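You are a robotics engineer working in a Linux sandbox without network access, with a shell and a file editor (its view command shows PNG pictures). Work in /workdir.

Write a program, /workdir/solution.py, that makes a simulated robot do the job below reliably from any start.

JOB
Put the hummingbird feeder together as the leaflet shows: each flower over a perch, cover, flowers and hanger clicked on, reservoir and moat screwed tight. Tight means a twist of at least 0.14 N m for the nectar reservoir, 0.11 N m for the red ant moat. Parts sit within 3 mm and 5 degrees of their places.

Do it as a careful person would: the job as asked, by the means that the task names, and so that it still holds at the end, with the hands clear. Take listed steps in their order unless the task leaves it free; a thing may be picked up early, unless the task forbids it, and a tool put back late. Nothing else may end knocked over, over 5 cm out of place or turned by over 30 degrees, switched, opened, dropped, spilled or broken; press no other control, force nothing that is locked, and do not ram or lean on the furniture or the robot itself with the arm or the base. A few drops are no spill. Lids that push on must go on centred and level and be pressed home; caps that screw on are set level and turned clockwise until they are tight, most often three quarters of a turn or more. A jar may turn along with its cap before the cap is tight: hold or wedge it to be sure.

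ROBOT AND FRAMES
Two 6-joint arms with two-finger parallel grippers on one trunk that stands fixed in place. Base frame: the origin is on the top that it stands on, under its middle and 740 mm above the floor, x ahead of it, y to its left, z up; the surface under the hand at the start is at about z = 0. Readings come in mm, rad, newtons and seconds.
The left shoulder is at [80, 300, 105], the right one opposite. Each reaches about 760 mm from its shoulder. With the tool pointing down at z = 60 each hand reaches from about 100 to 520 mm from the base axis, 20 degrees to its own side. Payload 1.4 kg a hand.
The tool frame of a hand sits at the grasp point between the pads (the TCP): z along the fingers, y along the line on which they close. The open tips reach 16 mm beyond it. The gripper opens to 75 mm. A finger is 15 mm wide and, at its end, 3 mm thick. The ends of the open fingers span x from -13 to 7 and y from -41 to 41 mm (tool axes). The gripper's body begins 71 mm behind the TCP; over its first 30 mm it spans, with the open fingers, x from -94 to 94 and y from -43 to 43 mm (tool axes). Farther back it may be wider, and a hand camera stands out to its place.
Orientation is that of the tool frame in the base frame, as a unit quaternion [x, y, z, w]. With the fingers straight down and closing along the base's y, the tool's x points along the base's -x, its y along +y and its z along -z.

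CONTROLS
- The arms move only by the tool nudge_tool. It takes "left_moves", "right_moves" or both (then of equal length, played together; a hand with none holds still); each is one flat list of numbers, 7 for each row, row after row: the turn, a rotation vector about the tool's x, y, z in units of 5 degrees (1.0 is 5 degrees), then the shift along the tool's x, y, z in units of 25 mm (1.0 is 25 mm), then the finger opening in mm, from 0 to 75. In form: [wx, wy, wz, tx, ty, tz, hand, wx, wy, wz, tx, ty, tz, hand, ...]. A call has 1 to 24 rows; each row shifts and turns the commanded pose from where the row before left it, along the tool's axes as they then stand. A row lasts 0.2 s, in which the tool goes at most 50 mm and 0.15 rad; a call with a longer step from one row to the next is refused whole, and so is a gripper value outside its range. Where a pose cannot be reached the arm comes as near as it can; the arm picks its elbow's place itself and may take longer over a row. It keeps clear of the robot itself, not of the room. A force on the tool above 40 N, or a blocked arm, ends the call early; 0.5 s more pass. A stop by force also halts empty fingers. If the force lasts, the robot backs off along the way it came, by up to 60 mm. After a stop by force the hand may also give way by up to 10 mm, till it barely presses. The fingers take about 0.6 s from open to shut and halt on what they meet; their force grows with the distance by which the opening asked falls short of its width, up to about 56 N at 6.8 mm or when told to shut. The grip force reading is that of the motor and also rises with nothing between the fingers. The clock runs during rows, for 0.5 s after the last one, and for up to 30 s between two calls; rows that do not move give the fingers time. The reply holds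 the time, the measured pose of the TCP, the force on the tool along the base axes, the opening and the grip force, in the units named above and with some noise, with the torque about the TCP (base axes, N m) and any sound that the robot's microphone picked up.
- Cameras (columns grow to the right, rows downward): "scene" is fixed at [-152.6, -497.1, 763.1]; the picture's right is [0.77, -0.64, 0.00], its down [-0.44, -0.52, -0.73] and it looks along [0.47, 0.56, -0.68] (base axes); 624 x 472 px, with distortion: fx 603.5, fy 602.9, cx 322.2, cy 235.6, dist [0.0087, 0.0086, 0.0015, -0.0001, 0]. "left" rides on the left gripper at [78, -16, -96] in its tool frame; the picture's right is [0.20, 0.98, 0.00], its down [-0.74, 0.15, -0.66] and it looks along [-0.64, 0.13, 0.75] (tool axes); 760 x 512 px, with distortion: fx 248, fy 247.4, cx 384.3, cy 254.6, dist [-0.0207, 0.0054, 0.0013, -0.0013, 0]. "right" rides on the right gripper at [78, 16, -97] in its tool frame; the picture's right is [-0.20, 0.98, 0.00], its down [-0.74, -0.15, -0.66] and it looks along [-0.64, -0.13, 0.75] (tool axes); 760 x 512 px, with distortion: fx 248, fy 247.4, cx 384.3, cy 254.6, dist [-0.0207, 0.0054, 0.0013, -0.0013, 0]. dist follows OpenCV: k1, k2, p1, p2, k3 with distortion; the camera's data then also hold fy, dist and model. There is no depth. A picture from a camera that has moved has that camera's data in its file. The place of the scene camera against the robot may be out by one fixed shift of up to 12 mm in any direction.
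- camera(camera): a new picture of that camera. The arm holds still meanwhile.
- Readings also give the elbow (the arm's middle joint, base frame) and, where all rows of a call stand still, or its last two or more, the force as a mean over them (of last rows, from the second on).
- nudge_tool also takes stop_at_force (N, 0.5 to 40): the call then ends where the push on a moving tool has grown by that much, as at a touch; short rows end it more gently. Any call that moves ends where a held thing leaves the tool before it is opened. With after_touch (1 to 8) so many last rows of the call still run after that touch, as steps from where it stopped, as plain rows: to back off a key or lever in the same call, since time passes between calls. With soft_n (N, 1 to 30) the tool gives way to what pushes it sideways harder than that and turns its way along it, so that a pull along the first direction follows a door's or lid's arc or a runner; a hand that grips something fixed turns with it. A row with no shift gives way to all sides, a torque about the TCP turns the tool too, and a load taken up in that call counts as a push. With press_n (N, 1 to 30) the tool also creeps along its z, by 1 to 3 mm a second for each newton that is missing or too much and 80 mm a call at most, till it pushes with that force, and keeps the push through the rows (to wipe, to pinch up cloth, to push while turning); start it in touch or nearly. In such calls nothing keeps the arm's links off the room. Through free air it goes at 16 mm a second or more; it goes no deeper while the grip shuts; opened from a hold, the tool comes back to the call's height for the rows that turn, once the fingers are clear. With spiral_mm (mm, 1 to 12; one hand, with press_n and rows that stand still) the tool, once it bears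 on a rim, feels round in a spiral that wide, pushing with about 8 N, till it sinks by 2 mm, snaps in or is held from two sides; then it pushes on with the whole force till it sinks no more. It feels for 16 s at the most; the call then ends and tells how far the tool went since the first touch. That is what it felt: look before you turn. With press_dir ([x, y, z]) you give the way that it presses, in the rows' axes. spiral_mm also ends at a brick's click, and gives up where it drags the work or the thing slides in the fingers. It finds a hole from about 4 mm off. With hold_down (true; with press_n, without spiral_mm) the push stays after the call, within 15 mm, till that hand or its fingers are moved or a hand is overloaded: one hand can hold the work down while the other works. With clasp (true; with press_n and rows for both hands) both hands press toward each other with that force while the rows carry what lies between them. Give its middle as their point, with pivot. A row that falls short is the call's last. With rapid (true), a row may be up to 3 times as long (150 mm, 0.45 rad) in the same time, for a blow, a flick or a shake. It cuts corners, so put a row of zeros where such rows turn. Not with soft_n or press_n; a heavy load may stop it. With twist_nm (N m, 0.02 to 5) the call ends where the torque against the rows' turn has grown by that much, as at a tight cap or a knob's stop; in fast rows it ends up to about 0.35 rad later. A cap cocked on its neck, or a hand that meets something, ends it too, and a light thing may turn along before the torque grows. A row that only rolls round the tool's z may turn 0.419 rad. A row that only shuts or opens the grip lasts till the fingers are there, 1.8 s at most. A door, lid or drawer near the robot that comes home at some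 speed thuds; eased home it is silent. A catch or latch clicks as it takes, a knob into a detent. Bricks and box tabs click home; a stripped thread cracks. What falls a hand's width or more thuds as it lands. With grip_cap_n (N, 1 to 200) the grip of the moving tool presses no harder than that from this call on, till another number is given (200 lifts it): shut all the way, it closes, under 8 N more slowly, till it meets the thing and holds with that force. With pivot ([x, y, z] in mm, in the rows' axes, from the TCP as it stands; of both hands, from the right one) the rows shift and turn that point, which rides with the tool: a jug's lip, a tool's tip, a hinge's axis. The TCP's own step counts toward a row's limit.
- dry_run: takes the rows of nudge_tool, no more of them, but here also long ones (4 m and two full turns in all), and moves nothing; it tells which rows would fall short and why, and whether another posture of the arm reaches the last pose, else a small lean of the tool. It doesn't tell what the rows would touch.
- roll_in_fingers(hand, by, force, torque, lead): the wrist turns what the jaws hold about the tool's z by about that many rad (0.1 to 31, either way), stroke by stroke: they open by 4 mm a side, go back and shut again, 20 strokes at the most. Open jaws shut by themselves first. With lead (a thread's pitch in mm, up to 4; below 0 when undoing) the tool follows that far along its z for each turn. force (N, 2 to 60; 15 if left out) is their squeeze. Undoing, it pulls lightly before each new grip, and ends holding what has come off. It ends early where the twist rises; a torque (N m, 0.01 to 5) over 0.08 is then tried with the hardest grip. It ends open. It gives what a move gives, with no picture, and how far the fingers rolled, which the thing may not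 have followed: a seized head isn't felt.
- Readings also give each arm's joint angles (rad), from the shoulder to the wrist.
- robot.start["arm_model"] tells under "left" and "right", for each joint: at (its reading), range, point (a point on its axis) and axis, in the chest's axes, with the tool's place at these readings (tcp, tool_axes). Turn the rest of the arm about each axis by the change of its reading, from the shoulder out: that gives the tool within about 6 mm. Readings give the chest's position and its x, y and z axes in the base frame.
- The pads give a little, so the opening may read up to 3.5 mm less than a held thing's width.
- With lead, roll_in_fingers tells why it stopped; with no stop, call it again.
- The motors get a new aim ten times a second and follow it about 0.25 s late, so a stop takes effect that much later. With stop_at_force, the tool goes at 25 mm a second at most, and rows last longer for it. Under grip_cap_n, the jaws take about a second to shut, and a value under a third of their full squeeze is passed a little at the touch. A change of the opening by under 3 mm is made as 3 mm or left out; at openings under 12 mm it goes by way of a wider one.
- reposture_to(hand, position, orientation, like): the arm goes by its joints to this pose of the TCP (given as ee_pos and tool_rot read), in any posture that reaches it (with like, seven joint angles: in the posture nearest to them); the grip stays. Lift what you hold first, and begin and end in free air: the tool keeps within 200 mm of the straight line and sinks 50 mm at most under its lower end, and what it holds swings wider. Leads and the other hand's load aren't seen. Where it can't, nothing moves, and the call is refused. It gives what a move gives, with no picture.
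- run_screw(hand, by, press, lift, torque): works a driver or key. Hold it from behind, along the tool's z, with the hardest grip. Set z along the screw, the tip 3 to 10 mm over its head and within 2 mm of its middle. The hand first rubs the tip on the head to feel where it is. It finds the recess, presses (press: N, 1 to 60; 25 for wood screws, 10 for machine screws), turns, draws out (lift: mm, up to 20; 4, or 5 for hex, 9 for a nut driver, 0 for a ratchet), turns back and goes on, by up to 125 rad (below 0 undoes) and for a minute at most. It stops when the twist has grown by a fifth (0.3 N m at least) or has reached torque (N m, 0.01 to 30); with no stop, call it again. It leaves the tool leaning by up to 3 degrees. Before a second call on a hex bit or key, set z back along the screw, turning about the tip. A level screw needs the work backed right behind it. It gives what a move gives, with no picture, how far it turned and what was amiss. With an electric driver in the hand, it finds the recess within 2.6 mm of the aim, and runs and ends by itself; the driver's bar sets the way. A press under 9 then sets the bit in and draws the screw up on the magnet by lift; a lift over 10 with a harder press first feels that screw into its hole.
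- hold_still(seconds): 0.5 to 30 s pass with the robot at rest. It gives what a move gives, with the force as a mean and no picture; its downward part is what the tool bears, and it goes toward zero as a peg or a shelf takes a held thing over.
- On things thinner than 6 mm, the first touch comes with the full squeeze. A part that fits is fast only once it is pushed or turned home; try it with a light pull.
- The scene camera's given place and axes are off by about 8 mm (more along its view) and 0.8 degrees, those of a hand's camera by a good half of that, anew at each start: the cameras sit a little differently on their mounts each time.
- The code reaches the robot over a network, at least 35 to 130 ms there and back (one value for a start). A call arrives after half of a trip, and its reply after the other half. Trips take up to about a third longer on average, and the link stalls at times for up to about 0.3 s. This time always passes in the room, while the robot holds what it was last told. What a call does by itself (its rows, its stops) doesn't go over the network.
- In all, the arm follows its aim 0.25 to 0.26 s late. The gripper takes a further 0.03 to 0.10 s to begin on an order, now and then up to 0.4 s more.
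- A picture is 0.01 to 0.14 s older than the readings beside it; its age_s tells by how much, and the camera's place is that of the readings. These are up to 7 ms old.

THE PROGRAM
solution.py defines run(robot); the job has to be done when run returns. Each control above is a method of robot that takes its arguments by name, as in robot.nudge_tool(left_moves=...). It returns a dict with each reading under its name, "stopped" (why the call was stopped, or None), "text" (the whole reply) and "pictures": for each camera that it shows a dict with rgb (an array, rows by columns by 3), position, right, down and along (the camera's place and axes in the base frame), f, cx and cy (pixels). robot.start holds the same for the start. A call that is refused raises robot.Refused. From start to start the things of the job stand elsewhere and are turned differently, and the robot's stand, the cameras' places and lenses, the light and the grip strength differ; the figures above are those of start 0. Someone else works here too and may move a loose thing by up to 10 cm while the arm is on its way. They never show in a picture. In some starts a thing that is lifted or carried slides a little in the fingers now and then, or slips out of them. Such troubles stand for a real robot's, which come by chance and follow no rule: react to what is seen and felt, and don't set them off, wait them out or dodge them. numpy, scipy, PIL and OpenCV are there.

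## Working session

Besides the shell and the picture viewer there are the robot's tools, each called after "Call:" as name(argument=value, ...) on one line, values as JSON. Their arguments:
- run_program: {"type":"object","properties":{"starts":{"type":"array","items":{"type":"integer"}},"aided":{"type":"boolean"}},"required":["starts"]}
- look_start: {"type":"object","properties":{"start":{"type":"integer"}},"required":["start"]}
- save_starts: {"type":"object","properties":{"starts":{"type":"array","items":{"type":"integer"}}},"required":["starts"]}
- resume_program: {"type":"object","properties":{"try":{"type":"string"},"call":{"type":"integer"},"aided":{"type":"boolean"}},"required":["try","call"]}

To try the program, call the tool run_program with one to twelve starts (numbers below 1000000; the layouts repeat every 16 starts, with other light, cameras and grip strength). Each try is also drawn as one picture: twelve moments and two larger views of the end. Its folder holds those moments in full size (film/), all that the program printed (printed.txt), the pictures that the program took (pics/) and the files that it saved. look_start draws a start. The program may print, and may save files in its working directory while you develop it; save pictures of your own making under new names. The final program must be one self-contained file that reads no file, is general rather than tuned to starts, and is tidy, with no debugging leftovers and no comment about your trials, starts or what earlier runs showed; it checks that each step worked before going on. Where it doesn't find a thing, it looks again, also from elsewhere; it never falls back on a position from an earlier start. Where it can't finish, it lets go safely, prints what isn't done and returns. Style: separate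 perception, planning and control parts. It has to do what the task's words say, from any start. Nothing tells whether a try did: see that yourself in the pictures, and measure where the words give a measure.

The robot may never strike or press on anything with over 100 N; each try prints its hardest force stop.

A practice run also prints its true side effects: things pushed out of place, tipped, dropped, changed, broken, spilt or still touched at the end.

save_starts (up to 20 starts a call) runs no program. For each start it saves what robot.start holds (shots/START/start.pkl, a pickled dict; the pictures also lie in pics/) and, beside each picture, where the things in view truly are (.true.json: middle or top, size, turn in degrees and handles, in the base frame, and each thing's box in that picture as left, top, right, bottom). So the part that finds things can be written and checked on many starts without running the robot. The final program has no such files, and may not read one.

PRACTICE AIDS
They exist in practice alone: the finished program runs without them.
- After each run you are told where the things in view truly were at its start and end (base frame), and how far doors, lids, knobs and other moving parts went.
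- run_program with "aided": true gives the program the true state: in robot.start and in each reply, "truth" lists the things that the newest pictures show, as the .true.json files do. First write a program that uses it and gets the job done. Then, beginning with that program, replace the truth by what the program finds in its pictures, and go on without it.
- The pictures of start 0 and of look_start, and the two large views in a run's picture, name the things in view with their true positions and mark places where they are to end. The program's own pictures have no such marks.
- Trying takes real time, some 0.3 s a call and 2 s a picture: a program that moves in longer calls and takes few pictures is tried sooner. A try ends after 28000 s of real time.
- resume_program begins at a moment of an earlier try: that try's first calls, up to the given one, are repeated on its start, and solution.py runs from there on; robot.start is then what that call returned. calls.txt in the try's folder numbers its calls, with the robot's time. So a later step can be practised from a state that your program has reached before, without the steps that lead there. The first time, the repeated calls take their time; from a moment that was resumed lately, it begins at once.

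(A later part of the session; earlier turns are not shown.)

```bash
cd /workdir; cat src/40_edges.py src/45_search.py
```

```text
# ======================================================================================
# Perception: pictures and outlines
# ======================================================================================

FAR = 1e6


@lru_cache(maxsize=None)
def undistortion(fx, fy, cx, cy, distortion, size):
    matrix = np.array([[fx, 0, cx], [0, fy, cy], [0, 0, 1]])
    return cv2.initUndistortRectifyMap(matrix, np.array(distortion), None, matrix, size, cv2.CV_32FC1)


class Picture:
    """A camera picture, freed of lens distortion."""

    def __init__(self, camera, data):
        self.camera = camera
        self.focal = np.array([data["f"], data.get("fy", data["f"])], float)
        self.centre = np.array([data["cx"], data["cy"]], float)
        self.size = np.array(data["rgb"].shape[1::-1])
        maps = undistortion(*self.focal, *self.centre, tuple(data.get("dist", np.zeros(5))), tuple(self.size))
        self.rgb = cv2.remap(data["rgb"], *maps, cv2.INTER_CUBIC, borderMode=cv2.BORDER_REPLICATE).astype(np.float32)
        self.valid = (maps[0] > 1) & (maps[1] > 1) & (maps[0] < self.size[0] - 2) & (maps[1] < self.size[1] - 2)
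        u, _, vt = np.linalg.svd(np.array([data["right"], data["down"], data["along"]], float).T)
        self.stated_pose = shift(data["position"])
        self.stated_pose[:3, :3] = u @ vt

    @cached_property
    def lab(self):
        return cv2.cvtColor(self.rgb / 255, cv2.COLOR_RGB2Lab)

    def pixels(self, points):
        """Where points of the camera frame show in the picture."""
        return points[..., :2] / np.maximum(points[..., 2:], 1) * self.focal + self.centre

    def rays(self, pixels):
        slopes = (pixels - self.centre) / self.focal
        return np.concatenate([slopes, np.ones_like(slopes[..., :1])], -1)

    def inside(self, pixels, border):
        return ((pixels > border) & (pixels < self.size - 1 - border)).all(-1)


def sample(image, pixels):
    """Values of an image at a 2-D array of pixels; zero outside."""
    return cv2.remap(image, pixels.astype(np.float32), None, cv2.INTER_LINEAR)


def first_hits(slopes, solids):
    """Depth and index of the first of the solids (shape, pose in the camera) that each ray meets."""
    depths, owners = np.full(len(slopes), FAR), np.full(len(slopes), -1)
    for index, (shape, pose) in enumerate(solids):
        vertices = apply(pose, shape.vertices)
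        projected = vertices[:, :2] / np.maximum(vertices[:, 2:], 5)
        rays = np.flatnonzero(((slopes >= projected.min(0)) & (slopes <= projected.max(0))).all(1))
        if not len(rays):
            continue
        faces = shape.faces[shape.facing(inverse(pose)[:3, 3])]
        faces = faces[(vertices[faces, 2] > 5).all(1)]
        corners = projected[faces]
        least, most = corners.min(1).astype(np.float32), corners.max(1).astype(np.float32)
        x, y = slopes[rays].astype(np.float32).T[:, :, None]
        ray, face = np.nonzero((x >= least[:, 0]) & (x <= most[:, 0]) & (y >= least[:, 1]) & (y <= most[:, 1]))
        spokes = corners[face] - slopes[rays[ray], None]
        a, b = spokes[:, [1, 2, 0]], spokes[:, [2, 0, 1]]
        areas = a[..., 1] * b[..., 0] - a[..., 0] * b[..., 1]
        hit = (areas >= 0).all(1) & (areas.sum(1) > 1e-14)
        found = np.full(len(slopes), FAR)
        np.minimum.at(found, rays[ray[hit]], areas[hit].sum(1) / (areas[hit] / vertices[faces[face[hit]], 2]).sum(1))
        owners[found < depths] = index
        depths = np.minimum(depths, found)
    return depths, owners


def sphere_depths(slopes, centres, radii):
    """Depth of the middle of the first of the spheres (in the camera frame) that each ray meets."""
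    rays = np.c_[slopes, np.ones(len(slopes))]
    ahead = (centres[:, 2] > 0) & (norm(centres) > radii)
    along = (rays / norm(rays)[:, None]) @ centres[ahead].T
    met = along > np.sqrt(norm(centres[ahead]) ** 2 - radii[ahead] ** 2)
    return np.where(met, along, FAR * 10).min(1, initial=FAR * 10) / norm(rays)


@dataclass
class Outline:
    """Points on the visible edges of a solid, in its own frame."""
    points: np.ndarray
    normals: np.ndarray
    behind: np.ndarray

    def __getitem__(self, chosen):
        return Outline(self.points[chosen], self.normals[chosen], self.behind[chosen])

    def __len__(self):
        return len(self.points)


def trace(picture, solids, index, most=260):
    """Outline of one of the solids, with the index of the solid that shows beyond each point."""
    shape, pose = solids[index]
    front = shape.facing(inverse(pose)[:3, 3])[shape.edge_faces]
    drawn = (front[:, 0] != front[:, 1]) | (front.all(1) & shape.creases)
    ends = apply(pose, shape.vertices)[np.where(front[:, :1], shape.edges, shape.edges[:, ::-1])[drawn]]
    ends = ends[(ends[..., 2] > 15).all(1) & picture.inside(picture.pixels(ends), -250).any(1)]
    along = np.diff(picture.pixels(ends), axis=1)[:, 0]
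    lengths = norm(along) + 1e-9
    spacing = max(1.5, lengths.sum() / (2 * most))
    stations = np.arange(spacing / 2, lengths.sum(), spacing)
    edge = np.searchsorted(np.cumsum(lengths), stations)
    rest = ((np.cumsum(lengths)[edge] - stations) / lengths[edge])[:, None]
    points = ends[edge, 0] * rest + ends[edge, 1] * (1 - rest)
    normals = along[edge, ::-1] * [-1, 1] / lengths[edge, None]
    shown = picture.inside(picture.pixels(points), 7)
    points, normals = points[shown], normals[shown]
    if not len(points):
        return Outline(points, normals, np.zeros(0, int))
    steps = np.array([0.05, -0.05, 2.5, -1.0])[:, None, None] * normals / picture.focal
    depths, owners = first_hits((points[:, :2] / points[:, 2:] + steps).reshape(-1, 2), solids)
    depths, owners = depths.reshape(4, -1) - points[:, 2], owners.reshape(4, -1)
    seen = (depths[:2].max(0) > -0.6) & (owners[3] == index) & ((owners[2] == index) | (depths[2] > -1))
    return Outline(apply(inverse(pose), points), normals, owners[2])[seen]


def edge_strengths(picture, pixels, normals, contrasts, reach):
    """Strength of the colour step at each half pixel along the normals.

    A contrast is the direction in Lab of the step that is expected outward, or zero for any step.
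    """
    offsets = np.arange(-reach - 1.5, reach + 1.51, 0.5)
    sideways = np.array([-1.0, 0, 1])[:, None] * (normals[:, None, None, ::-1] * [1, -1])
    places = pixels[:, None, None] + offsets[:, None, None] * normals[:, None, None] + sideways
    colours = sample(picture.lab, places.reshape(len(pixels), -1, 2)).reshape(len(pixels), -1, 3, 3).mean(2)
    steps = (colours[:, 4:] - colours[:, :-4] + colours[:, 3:-1] - colours[:, 1:-3]) / 3
    strengths = norm(steps * [0.6, 1, 1])
    expected = np.sqrt(np.maximum((steps * contrasts[:, None]).sum(2), 0) * strengths)
    return offsets[2:-2], np.where(contrasts.any(1)[:, None], expected, strengths)


def find_edges(picture, pixels, normals, contrasts, reach):
    """Offset along the normal and strength of the best edge near each pixel."""
    offsets, strengths = edge_strengths(picture, pixels, normals, contrasts, reach)
    middle = strengths[:, 1:-1]
    scores = middle * (middle >= strengths[:, :-2]) * (middle > strengths[:, 2:])
    best = (scores * np.exp(-0.5 * (offsets[1:-1] / reach) ** 2)).argmax(1) + 1
    before, peak, after = (strengths[np.arange(len(best)), best + k] for k in (-1, 0, 1))
    found = scores.max(1) > 0
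    fine = np.where(found, 0.25 * (before - after) / np.minimum(before - 2 * peak + after, -1e-6), 0)
    return offsets[best] + fine, peak * found


def edge_jacobian(picture, pose, outline):
    """How far each outline point moves along its normal for a twist of the solid."""
    points = apply(pose, outline.points)
    scaled = outline.normals * picture.focal
    gradients = np.c_[scaled, -(scaled * points[:, :2]).sum(1) / points[:, 2]] / points[:, 2:] @ pose[:3, :3]
    return np.c_[np.cross(outline.points, gradients), gradients]
# ======================================================================================
# Perception: finding things by colour and silhouette
# ======================================================================================

ROBOT = -2
# The leaflet's red drawings: place across and up its face, and half their width and height.
DRAWINGS = np.array([(152, 220, 32, 24), (50, 208, 33, 18), (-51, 230, 28, 24), (-152, 216, 26, 16),
                     (152, 120, 28, 16), (50, 121, 20, 12), (-50, 138, 12, 11), (102, 37, 22, 14), (-102, 48, 25, 25)])


def ramp(values, low, high):
    return np.clip((values - low) / (high - low), 0, 1)


def within_reach(points, reach=800):
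    bases = np.array([nominal_base(side)[:2, 3] for side in SIDES])
    return (norm(points[..., None, :2] - bases).min(-1) < reach) & (points[..., X] > -200)


def colour_evidence(picture, camera):
    """For each colour, how much each pixel looks like it, judged against the table's grey."""
    logs = np.log(cv2.GaussianBlur(picture.rgb, (0, 0), 0.6).clip(0) + 10)
    tints = np.dstack([logs[..., 0] - logs[..., 1], logs[..., 2] - logs[..., 1], logs.max(2)])
    coarse = tints[4::8, 4::8]
    rays = picture.rays(lattice(*map(np.arange, coarse.shape[:2]))[:, ::-1] * 8 + 4) @ camera[:3, :3].T
    on_table = within_reach(camera[:3, 3] + rays * (camera[Z, 3] / np.maximum(-rays[:, Z:], 1e-3)), 520)
    grey = (norm(coarse[..., :2]) < 0.3) & (on_table.reshape(coarse.shape[:2]) | (on_table.sum() < 100))
    grey &= coarse[..., 2] > np.percentile(coarse[grey, 2], 70) - 0.7
    typical = np.median(coarse[grey], axis=0)
    weights = (grey * np.exp(-((coarse - typical) ** 2 @ [50, 50, 6]))).astype(np.float32)
    blur = (0, 0), picture.focal[0] ** -1 * 2500
    local = (cv2.GaussianBlur((coarse - typical) * weights[..., None], *blur)
             / (cv2.GaussianBlur(weights, *blur)[..., None] + 0.02))
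    red, blue, light = np.moveaxis(tints - typical - cv2.resize(local, tuple(picture.size)), 2, 0)
    magenta = red + blue
    evidence = {RED: ramp(red, 0.45, 0.85) * ramp(blue + 0.5 * red, 0, 0.15),
                YELLOW: ramp(-blue - 2 * red, 0.1, 0.35) * ramp(red, -0.2, -0.05) * ramp(-blue, 0.25, 0.5),
                GREEN: ramp(-magenta, 0.25, 0.55) * ramp(-red, 0.15, 0.3),
                WHITE: ramp(light, 0.08, 0.26) * ramp(-abs(magenta), -0.14, -0.07) * ramp(-abs(blue), -0.35, -0.2),
                BLACK: ramp(-light, 0.5, 1.0) * ramp(-abs(magenta), -0.45, -0.25) * ramp(-red, -0.45, -0.25),
                CREAM: ramp(light, -0.7, -0.2) * ramp(-abs(magenta), -0.2, -0.1)}
    evidence[PINK] = ramp(magenta, 0.06, 0.14) * ramp(light, -1.1, -0.7) * (1 - evidence[RED])
    evidence[TAN] = ramp(red - blue, 0.25, 0.45) * ramp(-blue - 0.6 * red, 0, 0.1) * ramp(red, 0.05, 0.12) \
        * (1 - evidence[YELLOW])
    return {colour: values.astype(np.float32) for colour, values in evidence.items()}


class View:
    """A picture, the place of its camera, and what is known to stand in front of it."""
    STEP = 3

    def __init__(self, picture, camera, solids, spheres, evidence=None):
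        self.picture, self.camera, self.from_world = picture, camera, inverse(camera)
        self.eye = camera[:3, 3]
        self.solids = [(shape, self.from_world @ pose) for shape, pose in solids]
        self.spheres = apply(self.from_world, spheres[:, :3]), spheres[:, 3]
        self.evidence = evidence or colour_evidence(picture, camera)

    def pixels(self, points):
        return self.picture.pixels(apply(self.from_world, points))

    def on_plane(self, pixels, height):
        rays = self.picture.rays(pixels) @ self.camera[:3, :3].T
        return self.eye + rays * ((self.eye[Z] - height) / np.maximum(-rays[..., Z:], 1e-3))

    @cached_property
    def layers(self):
        """Coarse pictures of the depth and the index of the solid that shows in each pixel."""
        valid = self.picture.valid[::self.STEP, ::self.STEP]
        slopes = self.picture.rays(lattice(*map(np.arange, valid.shape))[:, ::-1] * self.STEP)[:, :2]
        depths, owners = first_hits(slopes, self.solids)
        covered = (sphere_depths(slopes, *self.spheres) < depths) | ~valid.ravel()
        return np.where(covered, 0, depths).reshape(valid.shape), np.where(covered, ROBOT, owners).reshape(valid.shape)

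    def presence(self, index, kind):
        """Pixels in which the solid should show, and the share of them that has its colours."""
        shown = self.layers[1] == index
        matching = sum(self.evidence[colour][::self.STEP, ::self.STEP][shown] for colour in set(kind.colours))
        return shown.sum() * self.STEP ** 2, matching.sum() / max(shown.sum(), 1)

    def free_depths(self, ignored):
        """How far the camera sees in each pixel, if the ignored solids are not there."""
        depths = np.where(np.isin(self.layers[1], ignored), FAR, self.layers[0]).astype(np.float32)
        depths = cv2.erode(depths, np.ones((3, 3)))
        return np.repeat(np.repeat(depths, self.STEP, 0), self.STEP, 1)[:self.picture.size[1], :self.picture.size[0]]

    def unhidden(self, points, free_depths):
        local = apply(self.from_world, points)
        limits = cv2.remap(free_depths, self.picture.pixels(local).astype(np.float32), None, cv2.INTER_NEAREST)
        return ((local[..., Z] > 10) & (local[..., Z] < limits)).astype(np.float32)


@dataclass
class Sighting:
    kind: Kind
    pose: np.ndarray
    score: float
    fit: object = None

    @property
    def middle(self):
        return apply(self.pose, self.kind.shape.middle)


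def silhouettes(kind, pose, eye, height, cell):
    """A template for each colour: the thing as seen from the eye, cast onto a level plane."""
    samples = kind.shape.samples(round(kind.shape.radius / 24, 1))
    points, middle = apply(pose, samples), apply(pose, kind.shape.middle)
    order = np.argsort(-norm(points - eye))
    cast = eye + (points - eye) * ((eye[Z] - height) / (eye[Z] - points[:, Z:]).clip(20))
    cells = np.round((cast - middle)[order, :2] / cell * 2).astype(int).clip(-80, 80)
    half = abs(cells).max(0) // 2 + 5
    labels = np.full(4 * half + 1, -1)
    labels[tuple((cells + 2 * half).T)] = kind.colour_at(samples)[order]
    masks = {colour: cv2.morphologyEx(np.float32(labels == colour), cv2.MORPH_CLOSE, np.ones((3, 3)))
             for colour in set(kind.colours)}
    return {colour: cv2.blur(mask, (2, 2))[::2, ::2] for colour, mask in masks.items()}


def overlap_scores(templates, evidence, visible):
    """How well the templates match the evidence at each place: 1 if fully, with a clear surround."""
    def correlate(image, kernel):
        return cv2.filter2D(image, -1, kernel, borderType=cv2.BORDER_CONSTANT).clip(0)
    whole = sum(templates.values())
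    near, wide = (cv2.dilate(np.float32(whole > 0.2), cv2.getStructuringElement(cv2.MORPH_ELLIPSE, (size, size)))
                  for size in (3, 9))
    coloured = sum(evidence.values()) * visible
    common = sum(correlate(evidence[colour] * visible, template) for colour, template in templates.items())
    expected, found = correlate(visible, whole ** 2), correlate(coloured ** 2, near)
    clutter = correlate(coloured + 0.4 * (1 - visible), wide - near) / (wide - near).sum()
    return 2 * common / (expected + found + 1e-3) * np.sqrt(ramp(expected / (whole ** 2).sum(), 0, 0.85)) - clutter


def patches(view, kind, free_depths):
    """Table places of the patches of colour that are large enough for a thing of that kind."""
    height = apply(kind.rests[0], kind.shape.middle)[Z]
    main = kind.colours[len(kind.colours) // 2]
    mask = np.uint8((view.evidence[main] > 0.4) & (free_depths > 0))
    if main in (BLACK, WHITE, PINK):
        mask = cv2.morphologyEx(mask, cv2.MORPH_OPEN, np.ones((3, 3)))
    places = view.on_plane(np.c_[columns, rows], height)
    depths = apply(view.from_world, places)[:, Z]
    usable = within_reach(places) & (depths < free_depths[rows, columns])
    labels = cv2.connectedComponents(mask)[1][rows, columns][usable]
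    areas = np.bincount(labels, (depths[usable] / view.picture.focal[0]) ** 2, 1) / kind.shape.radius ** 2
    found = [places[usable][labels == label] for label in np.flatnonzero((areas > 0.08) & (areas < 60))]
    return [patch for patch in found if len(patch) >= 12]


def match(view, kind, rest, patch, free_depths):
    """The poses in which a thing in that resting pose fits a patch of colour best."""
    height, cell = apply(rest, kind.shape.middle)[Z], kind.shape.radius / 13
    patch = view.on_plane(view.pixels(patch), height)
    centre = np.median(patch[:, :2], axis=0)
    low = np.maximum(patch[:, :2].min(0), centre - 60 * cell) - 20 * cell
    high = np.minimum(patch[:, :2].max(0), centre + 60 * cell) + 20 * cell
    xs, ys = np.arange(low[X], high[X], cell), np.arange(low[Y], high[Y], cell)
    grid = lattice(xs, ys, [height]).reshape(len(xs), len(ys), 3)
    visible, pixels = view.unhidden(grid, free_depths), view.pixels(grid)
    evidence = {colour: sample(view.evidence[colour], pixels) for colour in set(kind.colours)}
    yaws = np.arange(0, max(kind.period_at(rest), 1e-3), 10 * DEG)
    scores = np.array([overlap_scores(silhouettes(kind, shift(centre) @ spin(yaw) @ rest, view.eye, height, cell),
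                                      evidence, visible) for yaw in yaws])
    best = scores.max(0)
    peaks = np.argwhere((best > 0.45) & (best == cv2.dilate(best, np.ones((13, 13)))))
    return [Sighting(kind, shift([xs[i], ys[j]]) @ spin(yaws[scores[:, i, j].argmax()]) @ rest, best[i, j])
            for i, j in peaks if within_reach(grid[i, j])]


def find_things(view, kinds, ignored):
    """Sightings of things of these kinds on the table, best first. The ignored solids hide nothing."""
    free_depths = view.free_depths(ignored)
    sightings = [sighting for kind in kinds for patch in patches(view, kind, free_depths) for rest in kind.rests
                 for sighting in match(view, kind, rest, patch, free_depths)]
    return sorted(sightings, key=lambda sighting: -sighting.score)


def same_place(a, b):
    """Whether two things would overlap so much that only one of them can be there."""
    radii = [min(thing.kind.shape.high[:2]) for thing in (a, b)]
    return norm((a.middle - b.middle)[:2]) < max(max(radii), 0.75 * sum(radii))


def distinct(sightings):
    kept = []
    for sighting in sightings:
        if not any(same_place(sighting, other) for other in kept):
            kept.append(sighting)
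    return kept


def find_leaflet(view, ignored):
    """The upright leaflet, by its pattern of red drawings on blank paper."""
    seen = np.float32(view.free_depths(ignored) > 0)
    reddish = cv2.GaussianBlur(view.evidence[RED] + view.evidence[PINK], (0, 0), 1) * seen
    blank = view.evidence[CREAM] * seen
    marks = DRAWINGS[:, None, :2] + DRAWINGS[:, None, 2:] * circle(4, 0.5)
    margins = DRAWINGS[:, None, :2] + (DRAWINGS[:, None, 2:] + 14) * circle(4)
    face = apply(LEAFLET.rests[0] @ spin(LEAFLET_LEAN, Y), np.insert(np.r_[marks, margins].reshape(-1, 2), 0, 0, axis=1))
    places = lattice(np.arange(300, 900, 16), np.arange(-600, 600, 16), np.arange(-70, 71, 7) * DEG)
    for step in (4, 1, 0):
        scores = []
        for chunk in np.array_split(places, len(places) // 20000 + 1):
            pixels = view.picture.pixels(apply(view.from_world @ shift(chunk[:, :2]) @ spin(chunk[:, 2]), face))
            red, paper, shown = (sample(image, pixels).reshape(-1, 2, len(DRAWINGS), 4).mean(3)
                                 for image in (reddish, blank, seen))
            scores.append(((red[:, 0] - red[:, 1]) * (0.3 + 0.7 * paper[:, 1]) - 0.3 * shown[:, 0]).sum(1))
        best = places[np.argmax(np.concatenate(scores))]
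        places = best + lattice(*[np.arange(-4, 5)] * 3) * [step, step, 0.4 * step * DEG]
    return Sighting(LEAFLET, shift(best[:2]) @ spin(best[2]) @ LEAFLET.rests[0], scores[0].max())


def cover_turn(view, pose):
    """The turn of the cover that puts its spigots on their dark holes, if these show clearly."""
    turns = np.arange(-45, 45) * DEG
    angles = turns[:, None, None] + np.arange(4)[:, None] * QUARTER + np.array([0, -0.15, 0.15])
    points = apply(pose @ spin(angles.reshape(len(turns), -1)), [SPIGOT_RADIUS, 0, 22])
    light = sample(view.picture.rgb[..., 0], view.pixels(points)).reshape(angles.shape)
    shown = view.unhidden(raised(shift(points), 4)[..., :3, 3], view.free_depths([])).reshape(angles.shape).all(2)
    darkness = (np.log((light[..., 1:].min(2) + 10) / (light[..., 0] + 10)).clip(-0.1, 0.5) * shown).sum(1)
    best = darkness.argmax()
    rivals = darkness[abs(wrap(turns - turns[best], QUARTER)) > 12 * DEG]
    return turns[best] if darkness[best] > 2 * rivals.max().clip(0) + 0.25 else None


def colour_search(view, things, pivot, spread, free_depths, random):
    """The motion about a pivot that lays things (kind, pose) best on their colours.

    The motion is drawn from twists with the given spread, in ever narrower rounds.
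    """
    clouds = []
    for kind, pose in things:
        samples = kind.shape.samples(round(kind.shape.radius / 6, 1))
        samples = samples[random.permutation(len(samples))[:60]]
        clouds.append((apply(inverse(pivot) @ pose, samples), kind.colour_at(samples)))
    elite = np.zeros((1, 6))
    for narrowing in (1, 0.3, 0.1, 0.03):
        twists = elite[random.integers(len(elite), size=2500)] + random.normal(size=(2500, 6)) * spread * narrowing
        motions = shift(twists[:, 3:])
        motions[:, :3, :3] = Rotation.from_rotvec(twists[:, :3]).as_matrix()
        scores = -0.01 * norm(twists / (spread + 1e-9)) ** 2
        for cloud, colours in clouds:
            points = apply(pivot @ motions, cloud)
            pixels, shown = view.pixels(points), view.unhidden(points, free_depths)
            matching = sum(sample(view.evidence[colour], pixels) * (colours == colour) for colour in set(colours))
            scores += ((matching * shown).sum(1) + 4) / (shown.sum(1) + 8)
        order = np.argsort(-scores)
        elite = twists[order[:25]]
    return pivot @ motions[order[0]] @ inverse(pivot)
```

```bash
cd /workdir; cat src/50_filter.py
```

```text
# ======================================================================================
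# Perception: the filter that holds the places of arms, cameras and things together
# ======================================================================================


def variances(*deviations):
    return np.diag(np.concatenate([np.atleast_1d(values) for values in deviations]).astype(float) ** 2)


def spread_about(pose, pivot, deviations):
    """Covariance of a pose's own twist, from deviations about and along the axes of a pivot frame."""
    carry = adjoint(inverse(pose) @ pivot)
    return carry @ variances(deviations) @ carry.T


class Belief:
    """The joint uncertainty of all unknowns: a Kalman filter on small corrections."""

    def __init__(self):
        self.unknowns, self.cov = [], np.zeros((0, 0))

    def add(self, unknown, cov):
        unknown.belief, unknown.span = self, slice(len(self.cov), len(self.cov) + len(cov))
        self.unknowns.append(unknown)
        self.cov = np.pad(self.cov, (0, len(cov)))
        self.loosen(unknown.span, cov)

    def loosen(self, span, cov, keep=1.0):
        self.cov[span] *= keep
        self.cov[:, span] *= keep
        self.cov[span, span] += cov

    def fuse(self, measure):
        """Takes in a measurement: a function that gives its whitened rows and its misfit."""
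        total = np.zeros(len(self.cov))
        for _ in range(3):
            rows, misfit = measure()
            gain = np.linalg.solve(rows @ self.cov @ rows.T + np.eye(len(rows)), rows @ self.cov).T
            step = gain @ (misfit + rows @ total) - total
            total += step
            for unknown in self.unknowns:
                unknown.correct(step[unknown.span])
        kept = np.eye(len(self.cov)) - gain @ rows
        self.cov = kept @ self.cov @ kept.T + gain @ gain.T


def surprise(cov, misfit):
    """Negative log-likelihood of a misfit, but for a constant."""
    return 0.5 * (misfit @ np.linalg.solve(cov, misfit) + np.linalg.slogdet(cov)[1])


class Placement:
    """An uncertain pose, in the world or riding on a parent."""

    def __init__(self, belief, pose, cov, parent=None):
        self.pose, self.parent = pose, parent
        belief.add(self, cov)

    @property
    def world(self):
        return self.parent.world @ self.pose if self.parent else self.pose

    def correct(self, step):
        self.pose = self.pose @ from_twist(step)

    def jacobian(self):
        """Its own twist for each correction of the unknowns."""
        rows = np.zeros((6, len(self.belief.cov)))
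        rows[:, self.span] = np.eye(6)
        return rows + adjoint(inverse(self.pose)) @ self.parent.jacobian() if self.parent else rows

    def seen_from(self, other):
        """Its pose relative to another placement, and the jacobian of that."""
        pose = inverse(other.world) @ self.world
        return pose, self.jacobian() - adjoint(inverse(pose)) @ other.jacobian()


class ArmModel:
    """Turns motor readings into the true place of an arm. Like a placement, it stands for the tool."""
    SLOP = np.array([0.06, 0.06, 0.08, 0.15, 0.15, 0.15]) * DEG

    def __init__(self, belief, side, start):
        self.side, self.motors, self.width = side, read_joints(side, start), start[side + "_grip_width"]
        self.base = Placement(belief, nominal_base(side), variances([0.8 * DEG] * 3, [7, 7, 5]))
        self.offsets, self.slop = np.zeros(6), np.zeros(6)
        self.compliance = np.array([0.05, 0.05, 0.15, 0.6, 1.2, 1.2]) * DEG
        belief.add(self, variances(np.array([1.5, 1.5, 1.5, 2.5, 2.5, 3.5]) * DEG,
                                   np.array([0, 0.06, 0.15, 0.4, 0.6, 0]) * DEG, self.SLOP))
        self.slop_span = slice(self.span.stop - 6, self.span.stop)

    def correct(self, step):
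        self.offsets, self.compliance, self.slop = (self.offsets, self.compliance, self.slop) + step.reshape(3, 6)

    def move_to(self, motors):
        """What the model leaves unexplained changes as the joints move."""
        keep = np.exp(-norm(motors - self.motors) / 0.6)
        self.belief.loosen(self.slop_span, variances(self.SLOP) * (1 - keep ** 2), keep)
        self.motors, self.slop = motors, self.slop * keep

    def errors(self, angles):
        return self.offsets + self.slop + self.compliance * gravity_torques(angles)

    def motors_for(self, angles):
        return angles - self.errors(angles - self.errors(angles))

    @property
    def angles(self):
        return self.motors + self.errors(self.motors)

    @property
    def world(self):
        return self.base.world @ forward(self.angles)

    def jacobian(self):
        frames = link_frames(self.angles)
        to_tool = adjoint(inverse(frames[6]))
        rows, twists = to_tool @ self.base.jacobian(), to_tool @ joint_twists(frames)
        rows[:, self.span] = np.c_[twists, twists * gravity_torques(self.motors), twists]
        return rows

    def spheres(self):
        """Spheres over the links and the hand's body, as it stands."""
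        frames = self.base.world @ link_frames(self.angles)
        hand = hand_spheres(self.side, 0)[FINGER_SPHERES:]
        return np.r_[np.c_[link_spheres(frames)], np.c_[apply(frames[6], hand[:, :3]), hand[:, 3]]]


# Colours in Lab, for the step to expect across an edge.
LAB = {RED: (45, 55, 35), PINK: (70, 14, 4), YELLOW: (80, -10, 70), GREEN: (45, -32, 22), WHITE: (90, 0, 1),
       BLACK: (15, 0, 0), TAN: (62, 8, 28), CREAM: (80, 1, 5), None: (62, 0, -1)}


def contrast(inside, outside):
    step = np.subtract(LAB[outside], LAB[inside]) * [0.3, 1, 1]
    return step / norm(step) if norm(step) > 3 else np.zeros(3)


@dataclass
class Fit:
    """Poses of some solids in the camera frame, measured on their outlines."""
    poses: list
    rows: np.ndarray      # whitened weights on the stacked twists of the poses
    offsets: np.ndarray   # what is left of the whitened misfit at these poses
    support: np.ndarray   # for each solid, the share of its silhouette that lies on edges
    detail: np.ndarray    # the same for all its edges, inner ones included


def visible_outline(view, solids, index, kinds):
    """A solid's outline clear of the arms, and the colour step to expect across each point."""
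    outline = trace(view.picture, solids, index)
    points = apply(solids[index][1], outline.points)
    outline = outline[sphere_depths(points[:, :2] / points[:, 2:], *view.spheres) > points[:, 2]]
    if kinds[index] is None:
        outline = outline[outline.behind < 0]
    colours = kinds[index].colour_at(outline.points) if kinds[index] else np.full(len(outline), BLACK)
    beyond = [kind.colours[len(kind.colours) // 2] if kind else BLACK for kind in kinds] + [None]
    steps = {(colour, other): contrast(colour, beyond[other]) * (other != index)
             for colour, other in set(zip(colours, outline.behind))}
    return outline, np.array([steps[pair] for pair in zip(colours, outline.behind)]).reshape(-1, 3)


def edge_equations(picture, pose, outline, contrasts, reach):
    """Normal equations for the twist that lays an outline on the edges, and which points lie there."""
    points = apply(pose, outline.points)
    scale = picture.focal[0] / np.median(points[:, Z])
    offsets, strengths = find_edges(picture, picture.pixels(points), outline.normals, contrasts, reach)
    outer = contrasts.any(1)
    weights = ramp(strengths, 1, 7) / (1 + (offsets / max(reach / 3, 0.6)) ** 2) * np.where(outer, 1, 0.6)
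    weights *= min(0.35, 40 / len(outline)) / (0.4 ** 2 + (0.15 * scale) ** 2)
    rows = np.c_[edge_jacobian(picture, pose, outline), outer, offsets]
    normal = rows.T @ (rows * weights[:, None])
    normal -= np.outer(normal[6], normal[6]) / (normal[6, 6] + 0.35 ** -2)
    return normal[:6, :6], normal[:6, 7], (abs(offsets) < 1 + 0.3 * scale) & (strengths > 2)


def fit_outlines(view, solids, kinds, indices, prior, reach):
    """Fits some of the solids to the picture's edges, under a prior covariance on their stacked twists."""
    solids, starts, size = list(solids), [solids[index][1] for index in indices], 6 * len(indices)
    twists, support, detail = np.zeros(size), np.zeros(len(indices)), np.zeros(len(indices))
    reaches = np.r_[reach, np.round(np.geomspace(reach, 2, 5))]
    for step, reach in enumerate(reaches):
        for index, start, twist in zip(indices, starts, twists.reshape(-1, 6)):
            solids[index] = solids[index][0], start @ from_twist(twist)
        if step % 4 == 0:
            outlines = [visible_outline(view, solids, index, kinds) for index in indices]
        information, pull = np.zeros((size, size)), np.zeros(size)
        for k, (index, (outline, contrasts)) in enumerate(zip(indices, outlines)):
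            if len(outline) >= 12:
                own = slice(6 * k, 6 * k + 6)
                information[own, own], pull[own], on_edge = edge_equations(
                    view.picture, solids[index][1], outline, contrasts, reach)
                outer = contrasts.any(1)
                support[k], detail[k] = (on_edge[outer].sum() + 3 * on_edge.mean()) / (outer.sum() + 3), on_edge.mean()
        twists = prior @ np.linalg.solve(np.eye(size) + information @ prior, pull + information @ twists)
    rows, offsets = np.zeros((size, size)), np.zeros(size)
    for k, index in enumerate(indices):
        (shape, pose), own = solids[index], slice(6 * k, 6 * k + 6)
        blur = 0.1 + 0.002 * shape.radius + 0.25 * norm(apply(pose, shape.middle)) / view.picture.focal[0]
        floor = spread_about(np.eye(4), shift(shape.middle), [blur / shape.radius + 0.002] * 3 + [blur] * 3)
        limited = np.linalg.solve(np.eye(6) + information[own, own] @ floor, np.c_[information[own, own], pull[own]])
        values, vectors = np.linalg.eigh((limited[:, :6] + limited[:, :6].T) / 2)
        roots = np.sqrt(values.clip(1e-9)) * (support[k] > SUPPORTED)
        rows[own, own], offsets[own] = roots[:, None] * vectors.T, vectors.T @ limited[:, 6] * roots / values.clip(1e-9)
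    return Fit([solids[index][1] for index in indices], rows, offsets, support, detail)


SUPPORTED = 0.62
```

```bash
cd /workdir; cat src/55_world.py; cat dev/replay.py dev/data.py dev/tape.py dev/build.py
```

```text
# ======================================================================================
# Perception: the world as the cameras show it
# ======================================================================================

ON_TABLE = np.array([0.004, 0.004, 0, 0, 0, 0.15])
GLIDE = np.array([0, 0, 0.1, 4, 4, 0])
SLIDE = np.array([0.03, 0.08, 0.03, 3, 0.5, 3])


class Body(Placement):
    """A thing on the table, in a hand, or fitted on the basin."""

    def __init__(self, belief, kind):
        super().__init__(belief, np.eye(4), np.zeros((6, 6)))
        self.kind = kind
        self.confirmed = False       # a hand camera has matched its outline
        self.turn_known = kind is not COVER
        self.seen = False            # its outline matched in the newest picture
        self.absent = False          # its colour was not where it should have shown in the newest picture
        self.unsettled = False       # just let go on the feeder and not yet measured there

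    @property
    def middle(self):
        return apply(self.world, self.kind.shape.middle)

    @property
    def root(self):
        return self.parent.root if isinstance(self.parent, Body) and not self.unsettled else self

    def pivot(self, pose=None):
        """The frame about which it would slide: the tool's in a hand, else upright at its middle."""
        if isinstance(self.parent, ArmModel):
            return self.parent.world
        return shift(apply(self.world if pose is None else pose, self.kind.shape.middle))

    def anchor(self, parent, pose, deviations):
        """Puts it afresh at a pose in the world, riding on a parent from now on."""
        self.parent, self.pose = parent, inverse(parent.world) @ pose if parent else pose
        self.belief.loosen(self.span, spread_about(pose, self.pivot(), deviations), keep=0)

    def play(self):
        """Covariance of what may have happened to it unnoticed."""
        if self.unsettled:
            return spread_about(self.world, self.pivot(), [0.05, 0.05, 0.05, 1.5, 1.5, 2])
        return spread_about(self.world, self.pivot(), SLIDE if self.parent else GLIDE)


class World:
    """Keeps track of the arms and of all things, picture by picture."""

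    def __init__(self, start):
        self.belief, self.bodies, self.random = Belief(), [], np.random.default_rng(0)
        self.arms = {side: ArmModel(self.belief, side, start) for side in SIDES}
        self.hands = {side: Placement(self.belief, np.eye(4), np.zeros((6, 6)), arm) for side, arm in self.arms.items()}
        pictures = {name: Picture(name, start["pictures"][name]) for name in ("scene", *SIDES)}
        self.cameras = {"scene": Placement(self.belief, pictures["scene"].stated_pose,
                                           variances([0.9 * DEG] * 3, [10, 10, 14]))}
        self.stated_mounts, self.stated_shifts, self.finger_fits = {}, {}, dict.fromkeys(SIDES, 0)
        for side, arm in self.arms.items():
            tool, stated = nominal_base(side) @ forward(arm.motors), pictures[side].stated_pose
            mount = inverse(tool) @ stated
            mount[:3, 3] = CAMERA_PLACE * [1, SIDES[side], 1]
            self.stated_mounts[side], self.stated_shifts[side] = mount, (tool @ mount - stated)[:3, 3]
            self.cameras[side] = Placement(self.belief, mount, variances([0.5 * DEG] * 3, [3, 3.5, 6]), arm)
        for name, picture in pictures.items():
            self.observe(picture)

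    def of_kind(self, kind):
        return [body for body in self.bodies if body.kind is kind]

    def missing(self):
        return [kind for kind in (LEAFLET, *SMALL_THINGS)
                if sum(body.confirmed for body in self.of_kind(kind)) < kind.count]

    def carried_by(self, parent):
        """The things that ride on an arm or on a thing, directly or not."""
        riders = [body for body in self.bodies if body.parent is parent]
        return riders + [rider for body in riders for rider in self.carried_by(body)]

    def forget(self, body):
        self.bodies.remove(body)

    def uncertainty(self, body, other):
        """Deviation of a body's middle relative to another placement, in its worst direction."""
        rows = (adjoint(shift(-body.kind.shape.middle)) @ body.seen_from(other)[1])[3:]
        return np.sqrt(np.linalg.eigvalsh(rows @ self.belief.cov @ rows.T)[-1])

    def view(self, picture, evidence=None):
        """The view of a picture. Its solids are the bodies, then fingers, palms and base plates."""
        solids = [(body.kind.shape, body.world) for body in self.bodies]
        solids += [(hand_shapes(side, round(max(arm.width, 1), 1))[piece], arm.world)
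                   for piece in (0, 1) for side, arm in self.arms.items()]
        solids += [(PLATE, arm.base.world) for arm in self.arms.values()]
        spheres = [POLE_SPHERES] + [arm.spheres() for side, arm in self.arms.items() if side != picture.camera]
        if picture.camera in SIDES:
            spheres.append(self.arms[picture.camera].spheres()[:UPPER_SPHERES])
        view = View(picture, self.cameras[picture.camera].world, solids, np.vstack(spheres) + [0, 0, 0, 3], evidence)
        view.bodies, view.kinds = list(self.bodies), [body.kind for body in self.bodies] + [None] * 6
        return view

    def observe(self, picture):
        """Takes in a picture: corrects the arm and the things, and looks for what isn't where it was."""
        side = picture.camera
        if side in SIDES:
            stated = shift(self.stated_shifts[side]) @ picture.stated_pose @ inverse(self.stated_mounts[side])
            motors = backward(inverse(nominal_base(side)) @ stated)
            if abs(motors - self.arms[side].motors).max() < 0.05:
                self.arms[side].move_to(motors)
        view = self.view(picture)
        if side in SIDES and self.finger_fits[side] < 4 and self.arms[side].width > 60:
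            self.fit_fingers(view)
            view = self.view(picture, view.evidence)
        camera = self.cameras[side].jacobian()[:3]
        if side not in SIDES or np.trace(camera @ self.belief.cov @ camera.T) > (1.6 * DEG) ** 2:
            self.register(view)
            view = self.view(picture, view.evidence)
        doubted = self.follow(view)
        if doubted or self.missing():
            self.discover(self.view(picture, view.evidence), doubted)

    # Measurements

    def outline_measure(self, camera, members, fit):
        def measure():
            poses, jacobians = zip(*[member.seen_from(camera) for member in members])
            twists = np.concatenate([to_twist(inverse(pose) @ fitted) for pose, fitted in zip(poses, fit.poses)])
            return fit.rows @ np.vstack(jacobians), fit.rows @ twists + fit.offsets
        return measure

    def bearing_measure(self, view, body, sighting, looseness=1.0):
        """The direction in which a body's middle was sighted."""
        camera, middle = self.cameras[view.picture.camera], body.kind.shape.middle
        sighted = apply(view.from_world, sighting.middle)
        across = np.linalg.svd(sighted[None])[2][1:]
        noise = looseness * (1.5 + 0.06 * body.kind.shape.radius + norm(sighted) / view.picture.focal[0])

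        def measure():
            pose, jacobian = body.seen_from(camera)
            rows = across @ pose[:3, :3] @ (adjoint(shift(-middle)) @ jacobian)[3:]
            return rows / noise, -across @ apply(pose, middle) / noise
        return measure

    def fuse(self, measures):
        if measures:
            self.belief.fuse(lambda: map(np.concatenate, zip(*[measure() for measure in measures])))

    def fit_fingers(self, view):
        """The fingers' outline tells how the camera sits on the hand."""
        side = view.picture.camera
        camera, hand, index = self.cameras[side], self.hands[side], len(view.bodies) + list(SIDES).index(side)
        jacobian = hand.seen_from(camera)[1]
        solids = list(view.solids)
        for reach in (14, 8) if not self.finger_fits[side] else (4,):
            fit = fit_outlines(view, solids, view.kinds, [index], 9 * jacobian @ self.belief.cov @ jacobian.T, reach)
            solids[index], solids[index + 2] = (solids[index][0], fit.poses[0]), (solids[index + 2][0], fit.poses[0])
        if fit.support[0] > SUPPORTED:
            self.finger_fits[side] += 1
            self.fuse([self.outline_measure(camera, [hand], fit)])

    def register(self, view):
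        """Finds the camera's place roughly, by pairing sightings with the things known so far."""
        loose = [body for body in view.bodies if not body.parent and not self.carried_by(body)]
        ignored = [view.bodies.index(body) for body in loose if body.kind is not LEAFLET]
        sightings = [sighting for sighting in distinct(find_things(view, {body.kind for body in loose} - {LEAFLET},
                                                                   ignored)) if sighting.score > 0.6][:16]
        if self.of_kind(LEAFLET):
            sightings = [found for found in [find_leaflet(view, ignored)] if found.score > 1.5] + sightings
        options = [(number, body) for number, sighting in enumerate(sightings) for body in loose
                   if (body.kind is sighting.kind or {body.kind, sighting.kind} == {BASIN, COVER})
                   and norm(body.middle - sighting.middle) < 60 + 0.25 * norm(sighting.middle - view.eye)]
        if not options:
            return
        measures = [self.bearing_measure(view, body, sightings[number], 1.5) for number, body in options]
        rows, misfit = map(np.concatenate, zip(*[measure() for measure in measures]))
        cov = rows @ self.belief.cov @ rows.T + np.eye(len(rows))

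        def cost(chosen):
            picked = (2 * np.array(chosen, int)[:, None] + [0, 1]).ravel()
            return surprise(cov[np.ix_(picked, picked)], misfit[picked]) - sum(
                7 if options[k][1].kind is sightings[options[k][0]].kind else 5 for k in chosen)
        beam = [()]
        for number in range(len(sightings)):
            beam += [chosen + (k,) for chosen in beam for k, (other, body) in enumerate(options)
                     if other == number and all(options[taken][1] is not body for taken in chosen)]
            beam = sorted(beam, key=cost)[:25]
        self.fuse([measures[k] for k in beam[0]])

    # Following known things

    def size_in(self, view, thing):
        """A thing's radius in pixels."""
        return thing.kind.shape.radius * view.picture.focal[0] / norm(thing.middle - view.eye)

    def fit_group(self, view, root, members, motion=np.eye(4)):
        """Fits a thing and what sits on it, starting from their expected poses moved by a motion."""
        camera = self.cameras[view.picture.camera]
        jacobian = np.vstack([member.seen_from(camera)[1] for member in members])
        prior = jacobian @ self.belief.cov @ jacobian.T
        turned_by = np.sqrt(np.trace(prior[3:6, 3:6])) * view.picture.focal[0] / norm(root.middle - view.eye)
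        prior = 4 * prior + jacobian[:, root.span] @ root.play() @ jacobian[:, root.span].T
        solids = [(shape, view.from_world @ motion @ view.camera @ pose if body and body.root is root else pose)
                  for (shape, pose), body in zip(view.solids, view.bodies + [None] * 6)]
        reach = np.clip(round(2 * turned_by), 4, np.clip(self.size_in(view, root) // 2, 4, 12))
        return fit_outlines(view, solids, view.kinds, [view.bodies.index(member) for member in members], prior, reach)

    def search_group(self, view, root, members):
        """Looks farther round for a thing in a hand or for the feeder. Returns a motion and a fit."""
        held = isinstance(root.parent, ArmModel)
        free_depths = view.free_depths([index for index, body in enumerate(view.bodies) if body.root is root])
        spreads = [3 * SLIDE, 8 * SLIDE] if held else [np.array([0.1, 0.1, 0.2, 4, 4, 7])] if root.unsettled else [
            3 * GLIDE, 14 * GLIDE]
        for spread in spreads:
            motion = colour_search(view, [(member.kind, member.world) for member in members], root.pivot(), spread,
                                   free_depths, self.random)
            fit = self.fit_group(view, root, members, motion)
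            if np.median(fit.support) > SUPPORTED + 0.08:
                return motion, fit
        return None, None

    def follow(self, view):
        """Measures the things that should show. Returns those that don't seem to be in their places."""
        camera, near = self.cameras[view.picture.camera], view.picture.camera in SIDES
        groups, doubted = {}, []
        for index, body in enumerate(view.bodies):
            body.seen = False
            pixels, share = view.presence(index, body.kind)
            size = self.size_in(view, body)
            body.absent = pixels > max(60, 0.4 * size ** 2) and share < 0.3 and body.kind is not LEAFLET
            if near and size > 9 and pixels > max(80, 0.25 * size ** 2):
                groups.setdefault(body.root, []).append(body)
            elif body.absent and not body.parent:
                doubted.append(body)
        measures = {}
        for root, members in groups.items():
            fit = self.fit_group(view, root, members)
            if np.median(fit.support) < SUPPORTED + 0.08 or members[0].absent:
                if root.parent or self.carried_by(root):
                    motion, found = self.search_group(view, root, members)
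                    if found and np.median(found.support) > np.median(fit.support) + 0.05:
                        fit = found
                        root.pose = root.pose @ inverse(root.world) @ motion @ root.world
                        self.belief.loosen(root.span, 4 * root.play())
                elif root.kind is not LEAFLET:
                    doubted.append(root)
                    continue
            for member, support in zip(members, fit.support):
                member.seen = support > SUPPORTED
                member.absent &= not member.seen
            if fit.rows.any():
                measures[root] = self.outline_measure(camera, members, fit)
        if measures:
            self.explain(measures, self.arms[view.picture.camera])
            self.fuse(list(measures.values()))
        for body in view.bodies:
            if body.seen and not body.confirmed:
                doubted.append(body)
            if body.seen and body.kind is COVER:
                self.index_cover(self.view(view.picture, view.evidence), body)
        return doubted

    def explain(self, measures, arm):
        """Loosens the things that must have moved, or the arm if it must have given way."""
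        rows, misfit = map(np.concatenate, zip(*[measure() for measure in measures.values()]))
        cov = rows @ self.belief.cov @ rows.T + np.eye(len(rows))
        causes = [(root.span, root.play()) for root in measures] + [(arm.slop_span, variances(6 * arm.SLOP))]
        while causes:
            widened = [cov + rows[:, span] @ play @ rows[:, span].T for span, play in causes]
            best = np.argmin([surprise(option, misfit) for option in widened])
            if surprise(widened[best], misfit) + 3 > surprise(cov, misfit):
                break
            cov = widened[best]
            self.belief.loosen(*causes.pop(best))

    def index_cover(self, view, cover):
        """The cover's outline is round; its spigots tell how it is turned."""
        turn = cover_turn(view, cover.world)
        if turn is not None and (not cover.turn_known or abs(turn) > 5 * DEG) and not isinstance(cover.parent, Body):
            cover.pose, cover.turn_known = cover.pose @ spin(turn), True
            self.belief.loosen(cover.span, variances([0, 0, 2 * DEG, 0, 0, 0]))

    # Finding things anew

    def check_sighting(self, view, sighting, ignored):
        """Fits a sighted thing to the edges."""
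        kept = [index for index in range(len(view.solids)) if index not in ignored]
        solids = [view.solids[index] for index in kept] + [(sighting.kind.shape, view.from_world @ sighting.pose)]
        camera = adjoint(inverse(solids[-1][1])) @ self.cameras[view.picture.camera].jacobian()
        prior = camera @ self.belief.cov @ camera.T + spread_about(sighting.pose, shift(sighting.middle),
                                                                   GLIDE + 3 * ON_TABLE)
        return fit_outlines(view, solids, [view.kinds[index] for index in kept] + [sighting.kind], [len(kept)], prior,
                            np.clip(self.size_in(view, sighting) // 5, 3, 10))

    def discover(self, view, doubted):
        """Looks for missing and doubted things among the colours that nothing known accounts for."""
        camera, near = self.cameras[view.picture.camera], view.picture.camera in SIDES
        open_cases = [body for body in view.bodies if (body in doubted or not body.confirmed)
                      and body.kind is not LEAFLET and not self.carried_by(body)]
        ignored = [view.bodies.index(body) for body in open_cases]
        if not self.of_kind(LEAFLET):
            sighting = find_leaflet(view, ignored)
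            if sighting.score > 1.8:
                self.bodies.append(Body(self.belief, LEAFLET))
                self.bodies[-1].anchor(None, sighting.pose, ON_TABLE + [0, 0, 0.06, 80, 80, 0])
                self.fuse([self.bearing_measure(view, self.bodies[-1], sighting, 0.5)])
                view = self.view(view.picture, view.evidence)
        for leaflet in self.of_kind(LEAFLET):
            leaflet.confirmed |= leaflet.seen
        settled = [body for body in view.bodies if body not in open_cases]
        kinds = {body.kind for body in doubted} | set(self.missing())
        kinds |= {BASIN, COVER} if kinds & {BASIN, COVER} else set()
        sightings = [sighting for sighting in find_things(view, kinds - {LEAFLET}, ignored) if sighting.score > 0.55
                     and not any(same_place(sighting, body) for body in settled if not body.parent and body.seen)][:24]
        for sighting in sightings:
            if self.size_in(view, sighting) > (9 if near else 16):
                sighting.fit = self.check_sighting(view, sighting, ignored)
                sighting.score = (sighting.score + sighting.fit.support[0] + sighting.fit.detail[0]) / 3
        for sighting in distinct(sorted(sightings, key=lambda sighting: -sighting.score)):
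            sure = near and sighting.fit is not None and sighting.fit.support[0] > 0.75 and sighting.score > 0.72
            body = self.identify(sighting, open_cases, doubted, sure) if sighting.score > 0.66 else None
            if body is None:
                continue
            if body in open_cases:
                open_cases.remove(body)
            if body.seen and norm(body.middle - sighting.middle) < 6 and not body.confirmed:
                body.confirmed = sure
            elif sure:
                body.anchor(None, sighting.pose, ON_TABLE + [0, 0, 0.3, 60, 60, 0])
                body.confirmed, body.seen, body.absent, body.turn_known = True, True, False, body.kind is not COVER
                self.fuse([self.outline_measure(camera, [body], sighting.fit)])
            elif body.absent or norm(body.middle - sighting.middle) > 8 + 2 * self.uncertainty(body, camera):
                body.anchor(None, sighting.pose, ON_TABLE + [0, 0, 0.2, 80, 80, 0])
                body.confirmed, body.absent, body.turn_known = False, False, body.kind is not COVER
                self.fuse([self.bearing_measure(view, body, sighting)])
        for body in open_cases:
            complete = body.kind not in self.missing()
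            displaced = any(other.seen and not other.parent and same_place(body, other) for other in self.bodies
                            if other not in open_cases)
            if body.absent or (not body.confirmed and (complete or displaced)):
                self.forget(body)

    def identify(self, sighting, open_cases, doubted, sure):
        """The known thing that a sighting most likely is, or a new one if one of its kind is missing."""
        def distance(body):
            return norm(body.middle - sighting.middle)
        rivals = sorted((body for body in open_cases if body.kind is sighting.kind), key=distance)
        for body in rivals:
            if distance(body) < (140 if body in doubted and body.confirmed and (sure or body.absent) else 35):
                return body
        if sighting.kind not in self.missing() or len(rivals) > sighting.kind.count + 1 and not sure:
            return None
        self.bodies.append(Body(self.belief, sighting.kind))
        self.bodies[-1].absent = True
        return self.bodies[-1]
import sys;sys.path.insert(0,'/workdir/dev')
from data import *
import core
def compare(w,T,verbose=True):
    pairs=[];extra=[]
    for b in w.bodies:
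        c=[(norm(apply(P,k.shape.middle)-b.middle),i) for i,(k,P) in enumerate(T) if k is b.kind];e,i=min(c)
        (pairs if e<70 else extra).append((b,T[i][1],i))
    C=[p for p in pairs if p[0].confirmed and p[0].kind is not LEAFLET];G=np.eye(4)
    if len(C)>2:
        A=np.array([p[0].middle for p in C])[:,:2];B=np.array([apply(p[1],p[0].kind.shape.middle) for p in C])[:,:2];a,b=A-A.mean(0),B-B.mean(0)
        G=shift(B.mean(0))@spin(np.arctan2((a[:,0]*b[:,1]-a[:,1]*b[:,0]).sum(),(a*b).sum()))@shift(-A.mean(0))
    out=[]
    for b,P,i in sorted(pairs,key=lambda p:p[0].kind.name):
        e=norm(apply(G,b.middle)-apply(P,b.kind.shape.middle));per=b.kind.period_at(P);per=np.pi if b.kind in(RESERVOIR,HANGER) else per
        v=lambda M:np.arctan2(M[1,2],M[0,2]) if abs(P[2,2])<.9 else heading(M)
        dy=wrap(v(G@b.world)-v(P),per or 1e-9)/DEG
        out.append(f"{b.kind.name[:3]}{'' if b.confirmed else '?'}{e:.0f}"+(f'/{dy:.0f}°' if abs(dy)>3 else ''))
    got={p[2] for p in pairs}
    return ' '.join(out)+' | false: '+' '.join(b.kind.name[:3]+('!!' if b.confirmed else '') for b,_,_ in extra)+' | unseen: '+' '.join(k.name[:3] for i,(k,P) in enumerate(T) if i not in got)
def draw(w,pic,scale=1):
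    v=w.view(pic);im=u8(cv2.resize(pic.rgb,None,fx=scale,fy=scale,interpolation=cv2.INTER_CUBIC),.75)
    for i,(sh,pose) in enumerate(v.solids[:-4]):
        o=trace(pic,v.solids,i);b=v.bodies[i] if i<len(v.bodies) else None
        col=(255,255,0) if b is None else (0,255,255) if b.seen else (0,0,255) if b.confirmed else (255,0,255)
        for u in pic.pixels(apply(pose,o.points)): cv2.circle(im,tuple((((u+.5)*scale-.5)*16).astype(int).tolist()),9,col,-1,cv2.LINE_AA,4)
    return im
def replay(s,verbose=False,show=()):
    Tp=tape.read(surveys()[s]);T=[true_pose(t) for t in things(s)];t0=time.time();w=World(Tp[0][2]);k=0;ims=[]
    if verbose: print('start',f'{time.time()-t0:.1f}s',compare(w,T))
    if -1 in show: ims+=[draw(w,Picture(c,Tp[0][2]['pictures'][c])) for c in('scene','left','right')]
    for n,kw,d,_ in Tp[1:]:
        if n=='camera':
            t1=time.time();pic=Picture(kw['camera'],d['pictures'][kw['camera']]);w.observe(pic)
            if verbose: print(k,kw['camera'][0],f'{time.time()-t1:.1f}s',compare(w,T))
            if k in show: ims.append(draw(w,pic))
            k+=1
        else:
            for side,a in w.arms.items(): a.move_to(read_joints(side,d))
    print('S',s,f'{time.time()-t0:.0f}s',compare(w,T))
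    if ims: sheet(ims,3,'/tmp/s.png')
    return w
if __name__=='__main__':
    if len(sys.argv)>1: replay(int(sys.argv[1]),True,eval(sys.argv[2]) if len(sys.argv)>2 else ())
    else:
        for s in surveys(): replay(s)
import sys;sys.path[:0]=['/workdir/build','/workdir/dev']
from core import *
import pickle,json,glob,tape,time
from sheet import sheet
np.set_printoptions(suppress=True,precision=2,linewidth=170)
NAMES={'feeder basin':BASIN,'white baffle ring':BAFFLE,'green perch':PERCH,'feeder cover':COVER,'yellow flower port':FLOWER,'nectar reservoir':RESERVOIR,'red ant moat':MOAT,'hanger':HANGER,'drying block':BLOCK,'leaflet':LEAFLET}
def true_pose(t):
    k=NAMES[t['name']];a=t['yaw']*DEG+{BASIN:45,COVER:45,RESERVOIR:180,LEAFLET:90}.get(k,0)*DEG
    return k,shift(t['centre'][:2])@spin(a)@k.rests[0]
def things(s): return json.load(open(f'/workdir/shots/{s%16}/pics/000_scene.true.json'))['things']
def start(s): return pickle.load(open(f'/workdir/shots/{s}/start.pkl','rb'))
def surveys(): return {int(f.split('start')[1].split('/')[0]):f for f in sorted(glob.glob('/workdir/runs/040*/tape.pkl'))}
def u8(rgb,g=1): return (255*(np.clip(rgb,0,255)/255)**g).astype(np.uint8)
import pickle,time
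class Recorder:
    """wraps the robot and appends every call to tape.pkl"""
    def __init__(s,robot,hide_truth=True):
        s.note=None;s._r=robot;s.Refused=robot.Refused;s.n=0;s._f=open('tape.pkl','wb');s.truth=None;s.start=robot.start;s._put('start',{},robot.start);s.note=None
    def _put(s,name,kw,d):
        pickle.dump((name,kw,dict(d),s.note),s._f);s._f.flush()
        if d.get('truth') is not None: s.truth=d['truth']
    def __getattr__(s,name):
        def call(**kw):
            d=getattr(s._r,name)(**kw);s.n+=1;s._put(name,kw,d);return d
        return call
def read(path):
    out=[]
    with open(path,'rb') as f:
        while True:
            try: out.append(pickle.load(f))
            except (EOFError,pickle.UnpicklingError): return out
import glob,sys
parts=[open(f).read().rstrip('\n') for f in sorted(glob.glob('/workdir/src/[0-9]*.py'))]
src='\n\n\n'.join(parts)+'\n'
open('/workdir/build/core.py','w').write(src)
if len(sys.argv)>1 and sys.argv[1]=='final': open('/workdir/solution.py','w').write(src)
print(src.count('\n'),'lines')
```

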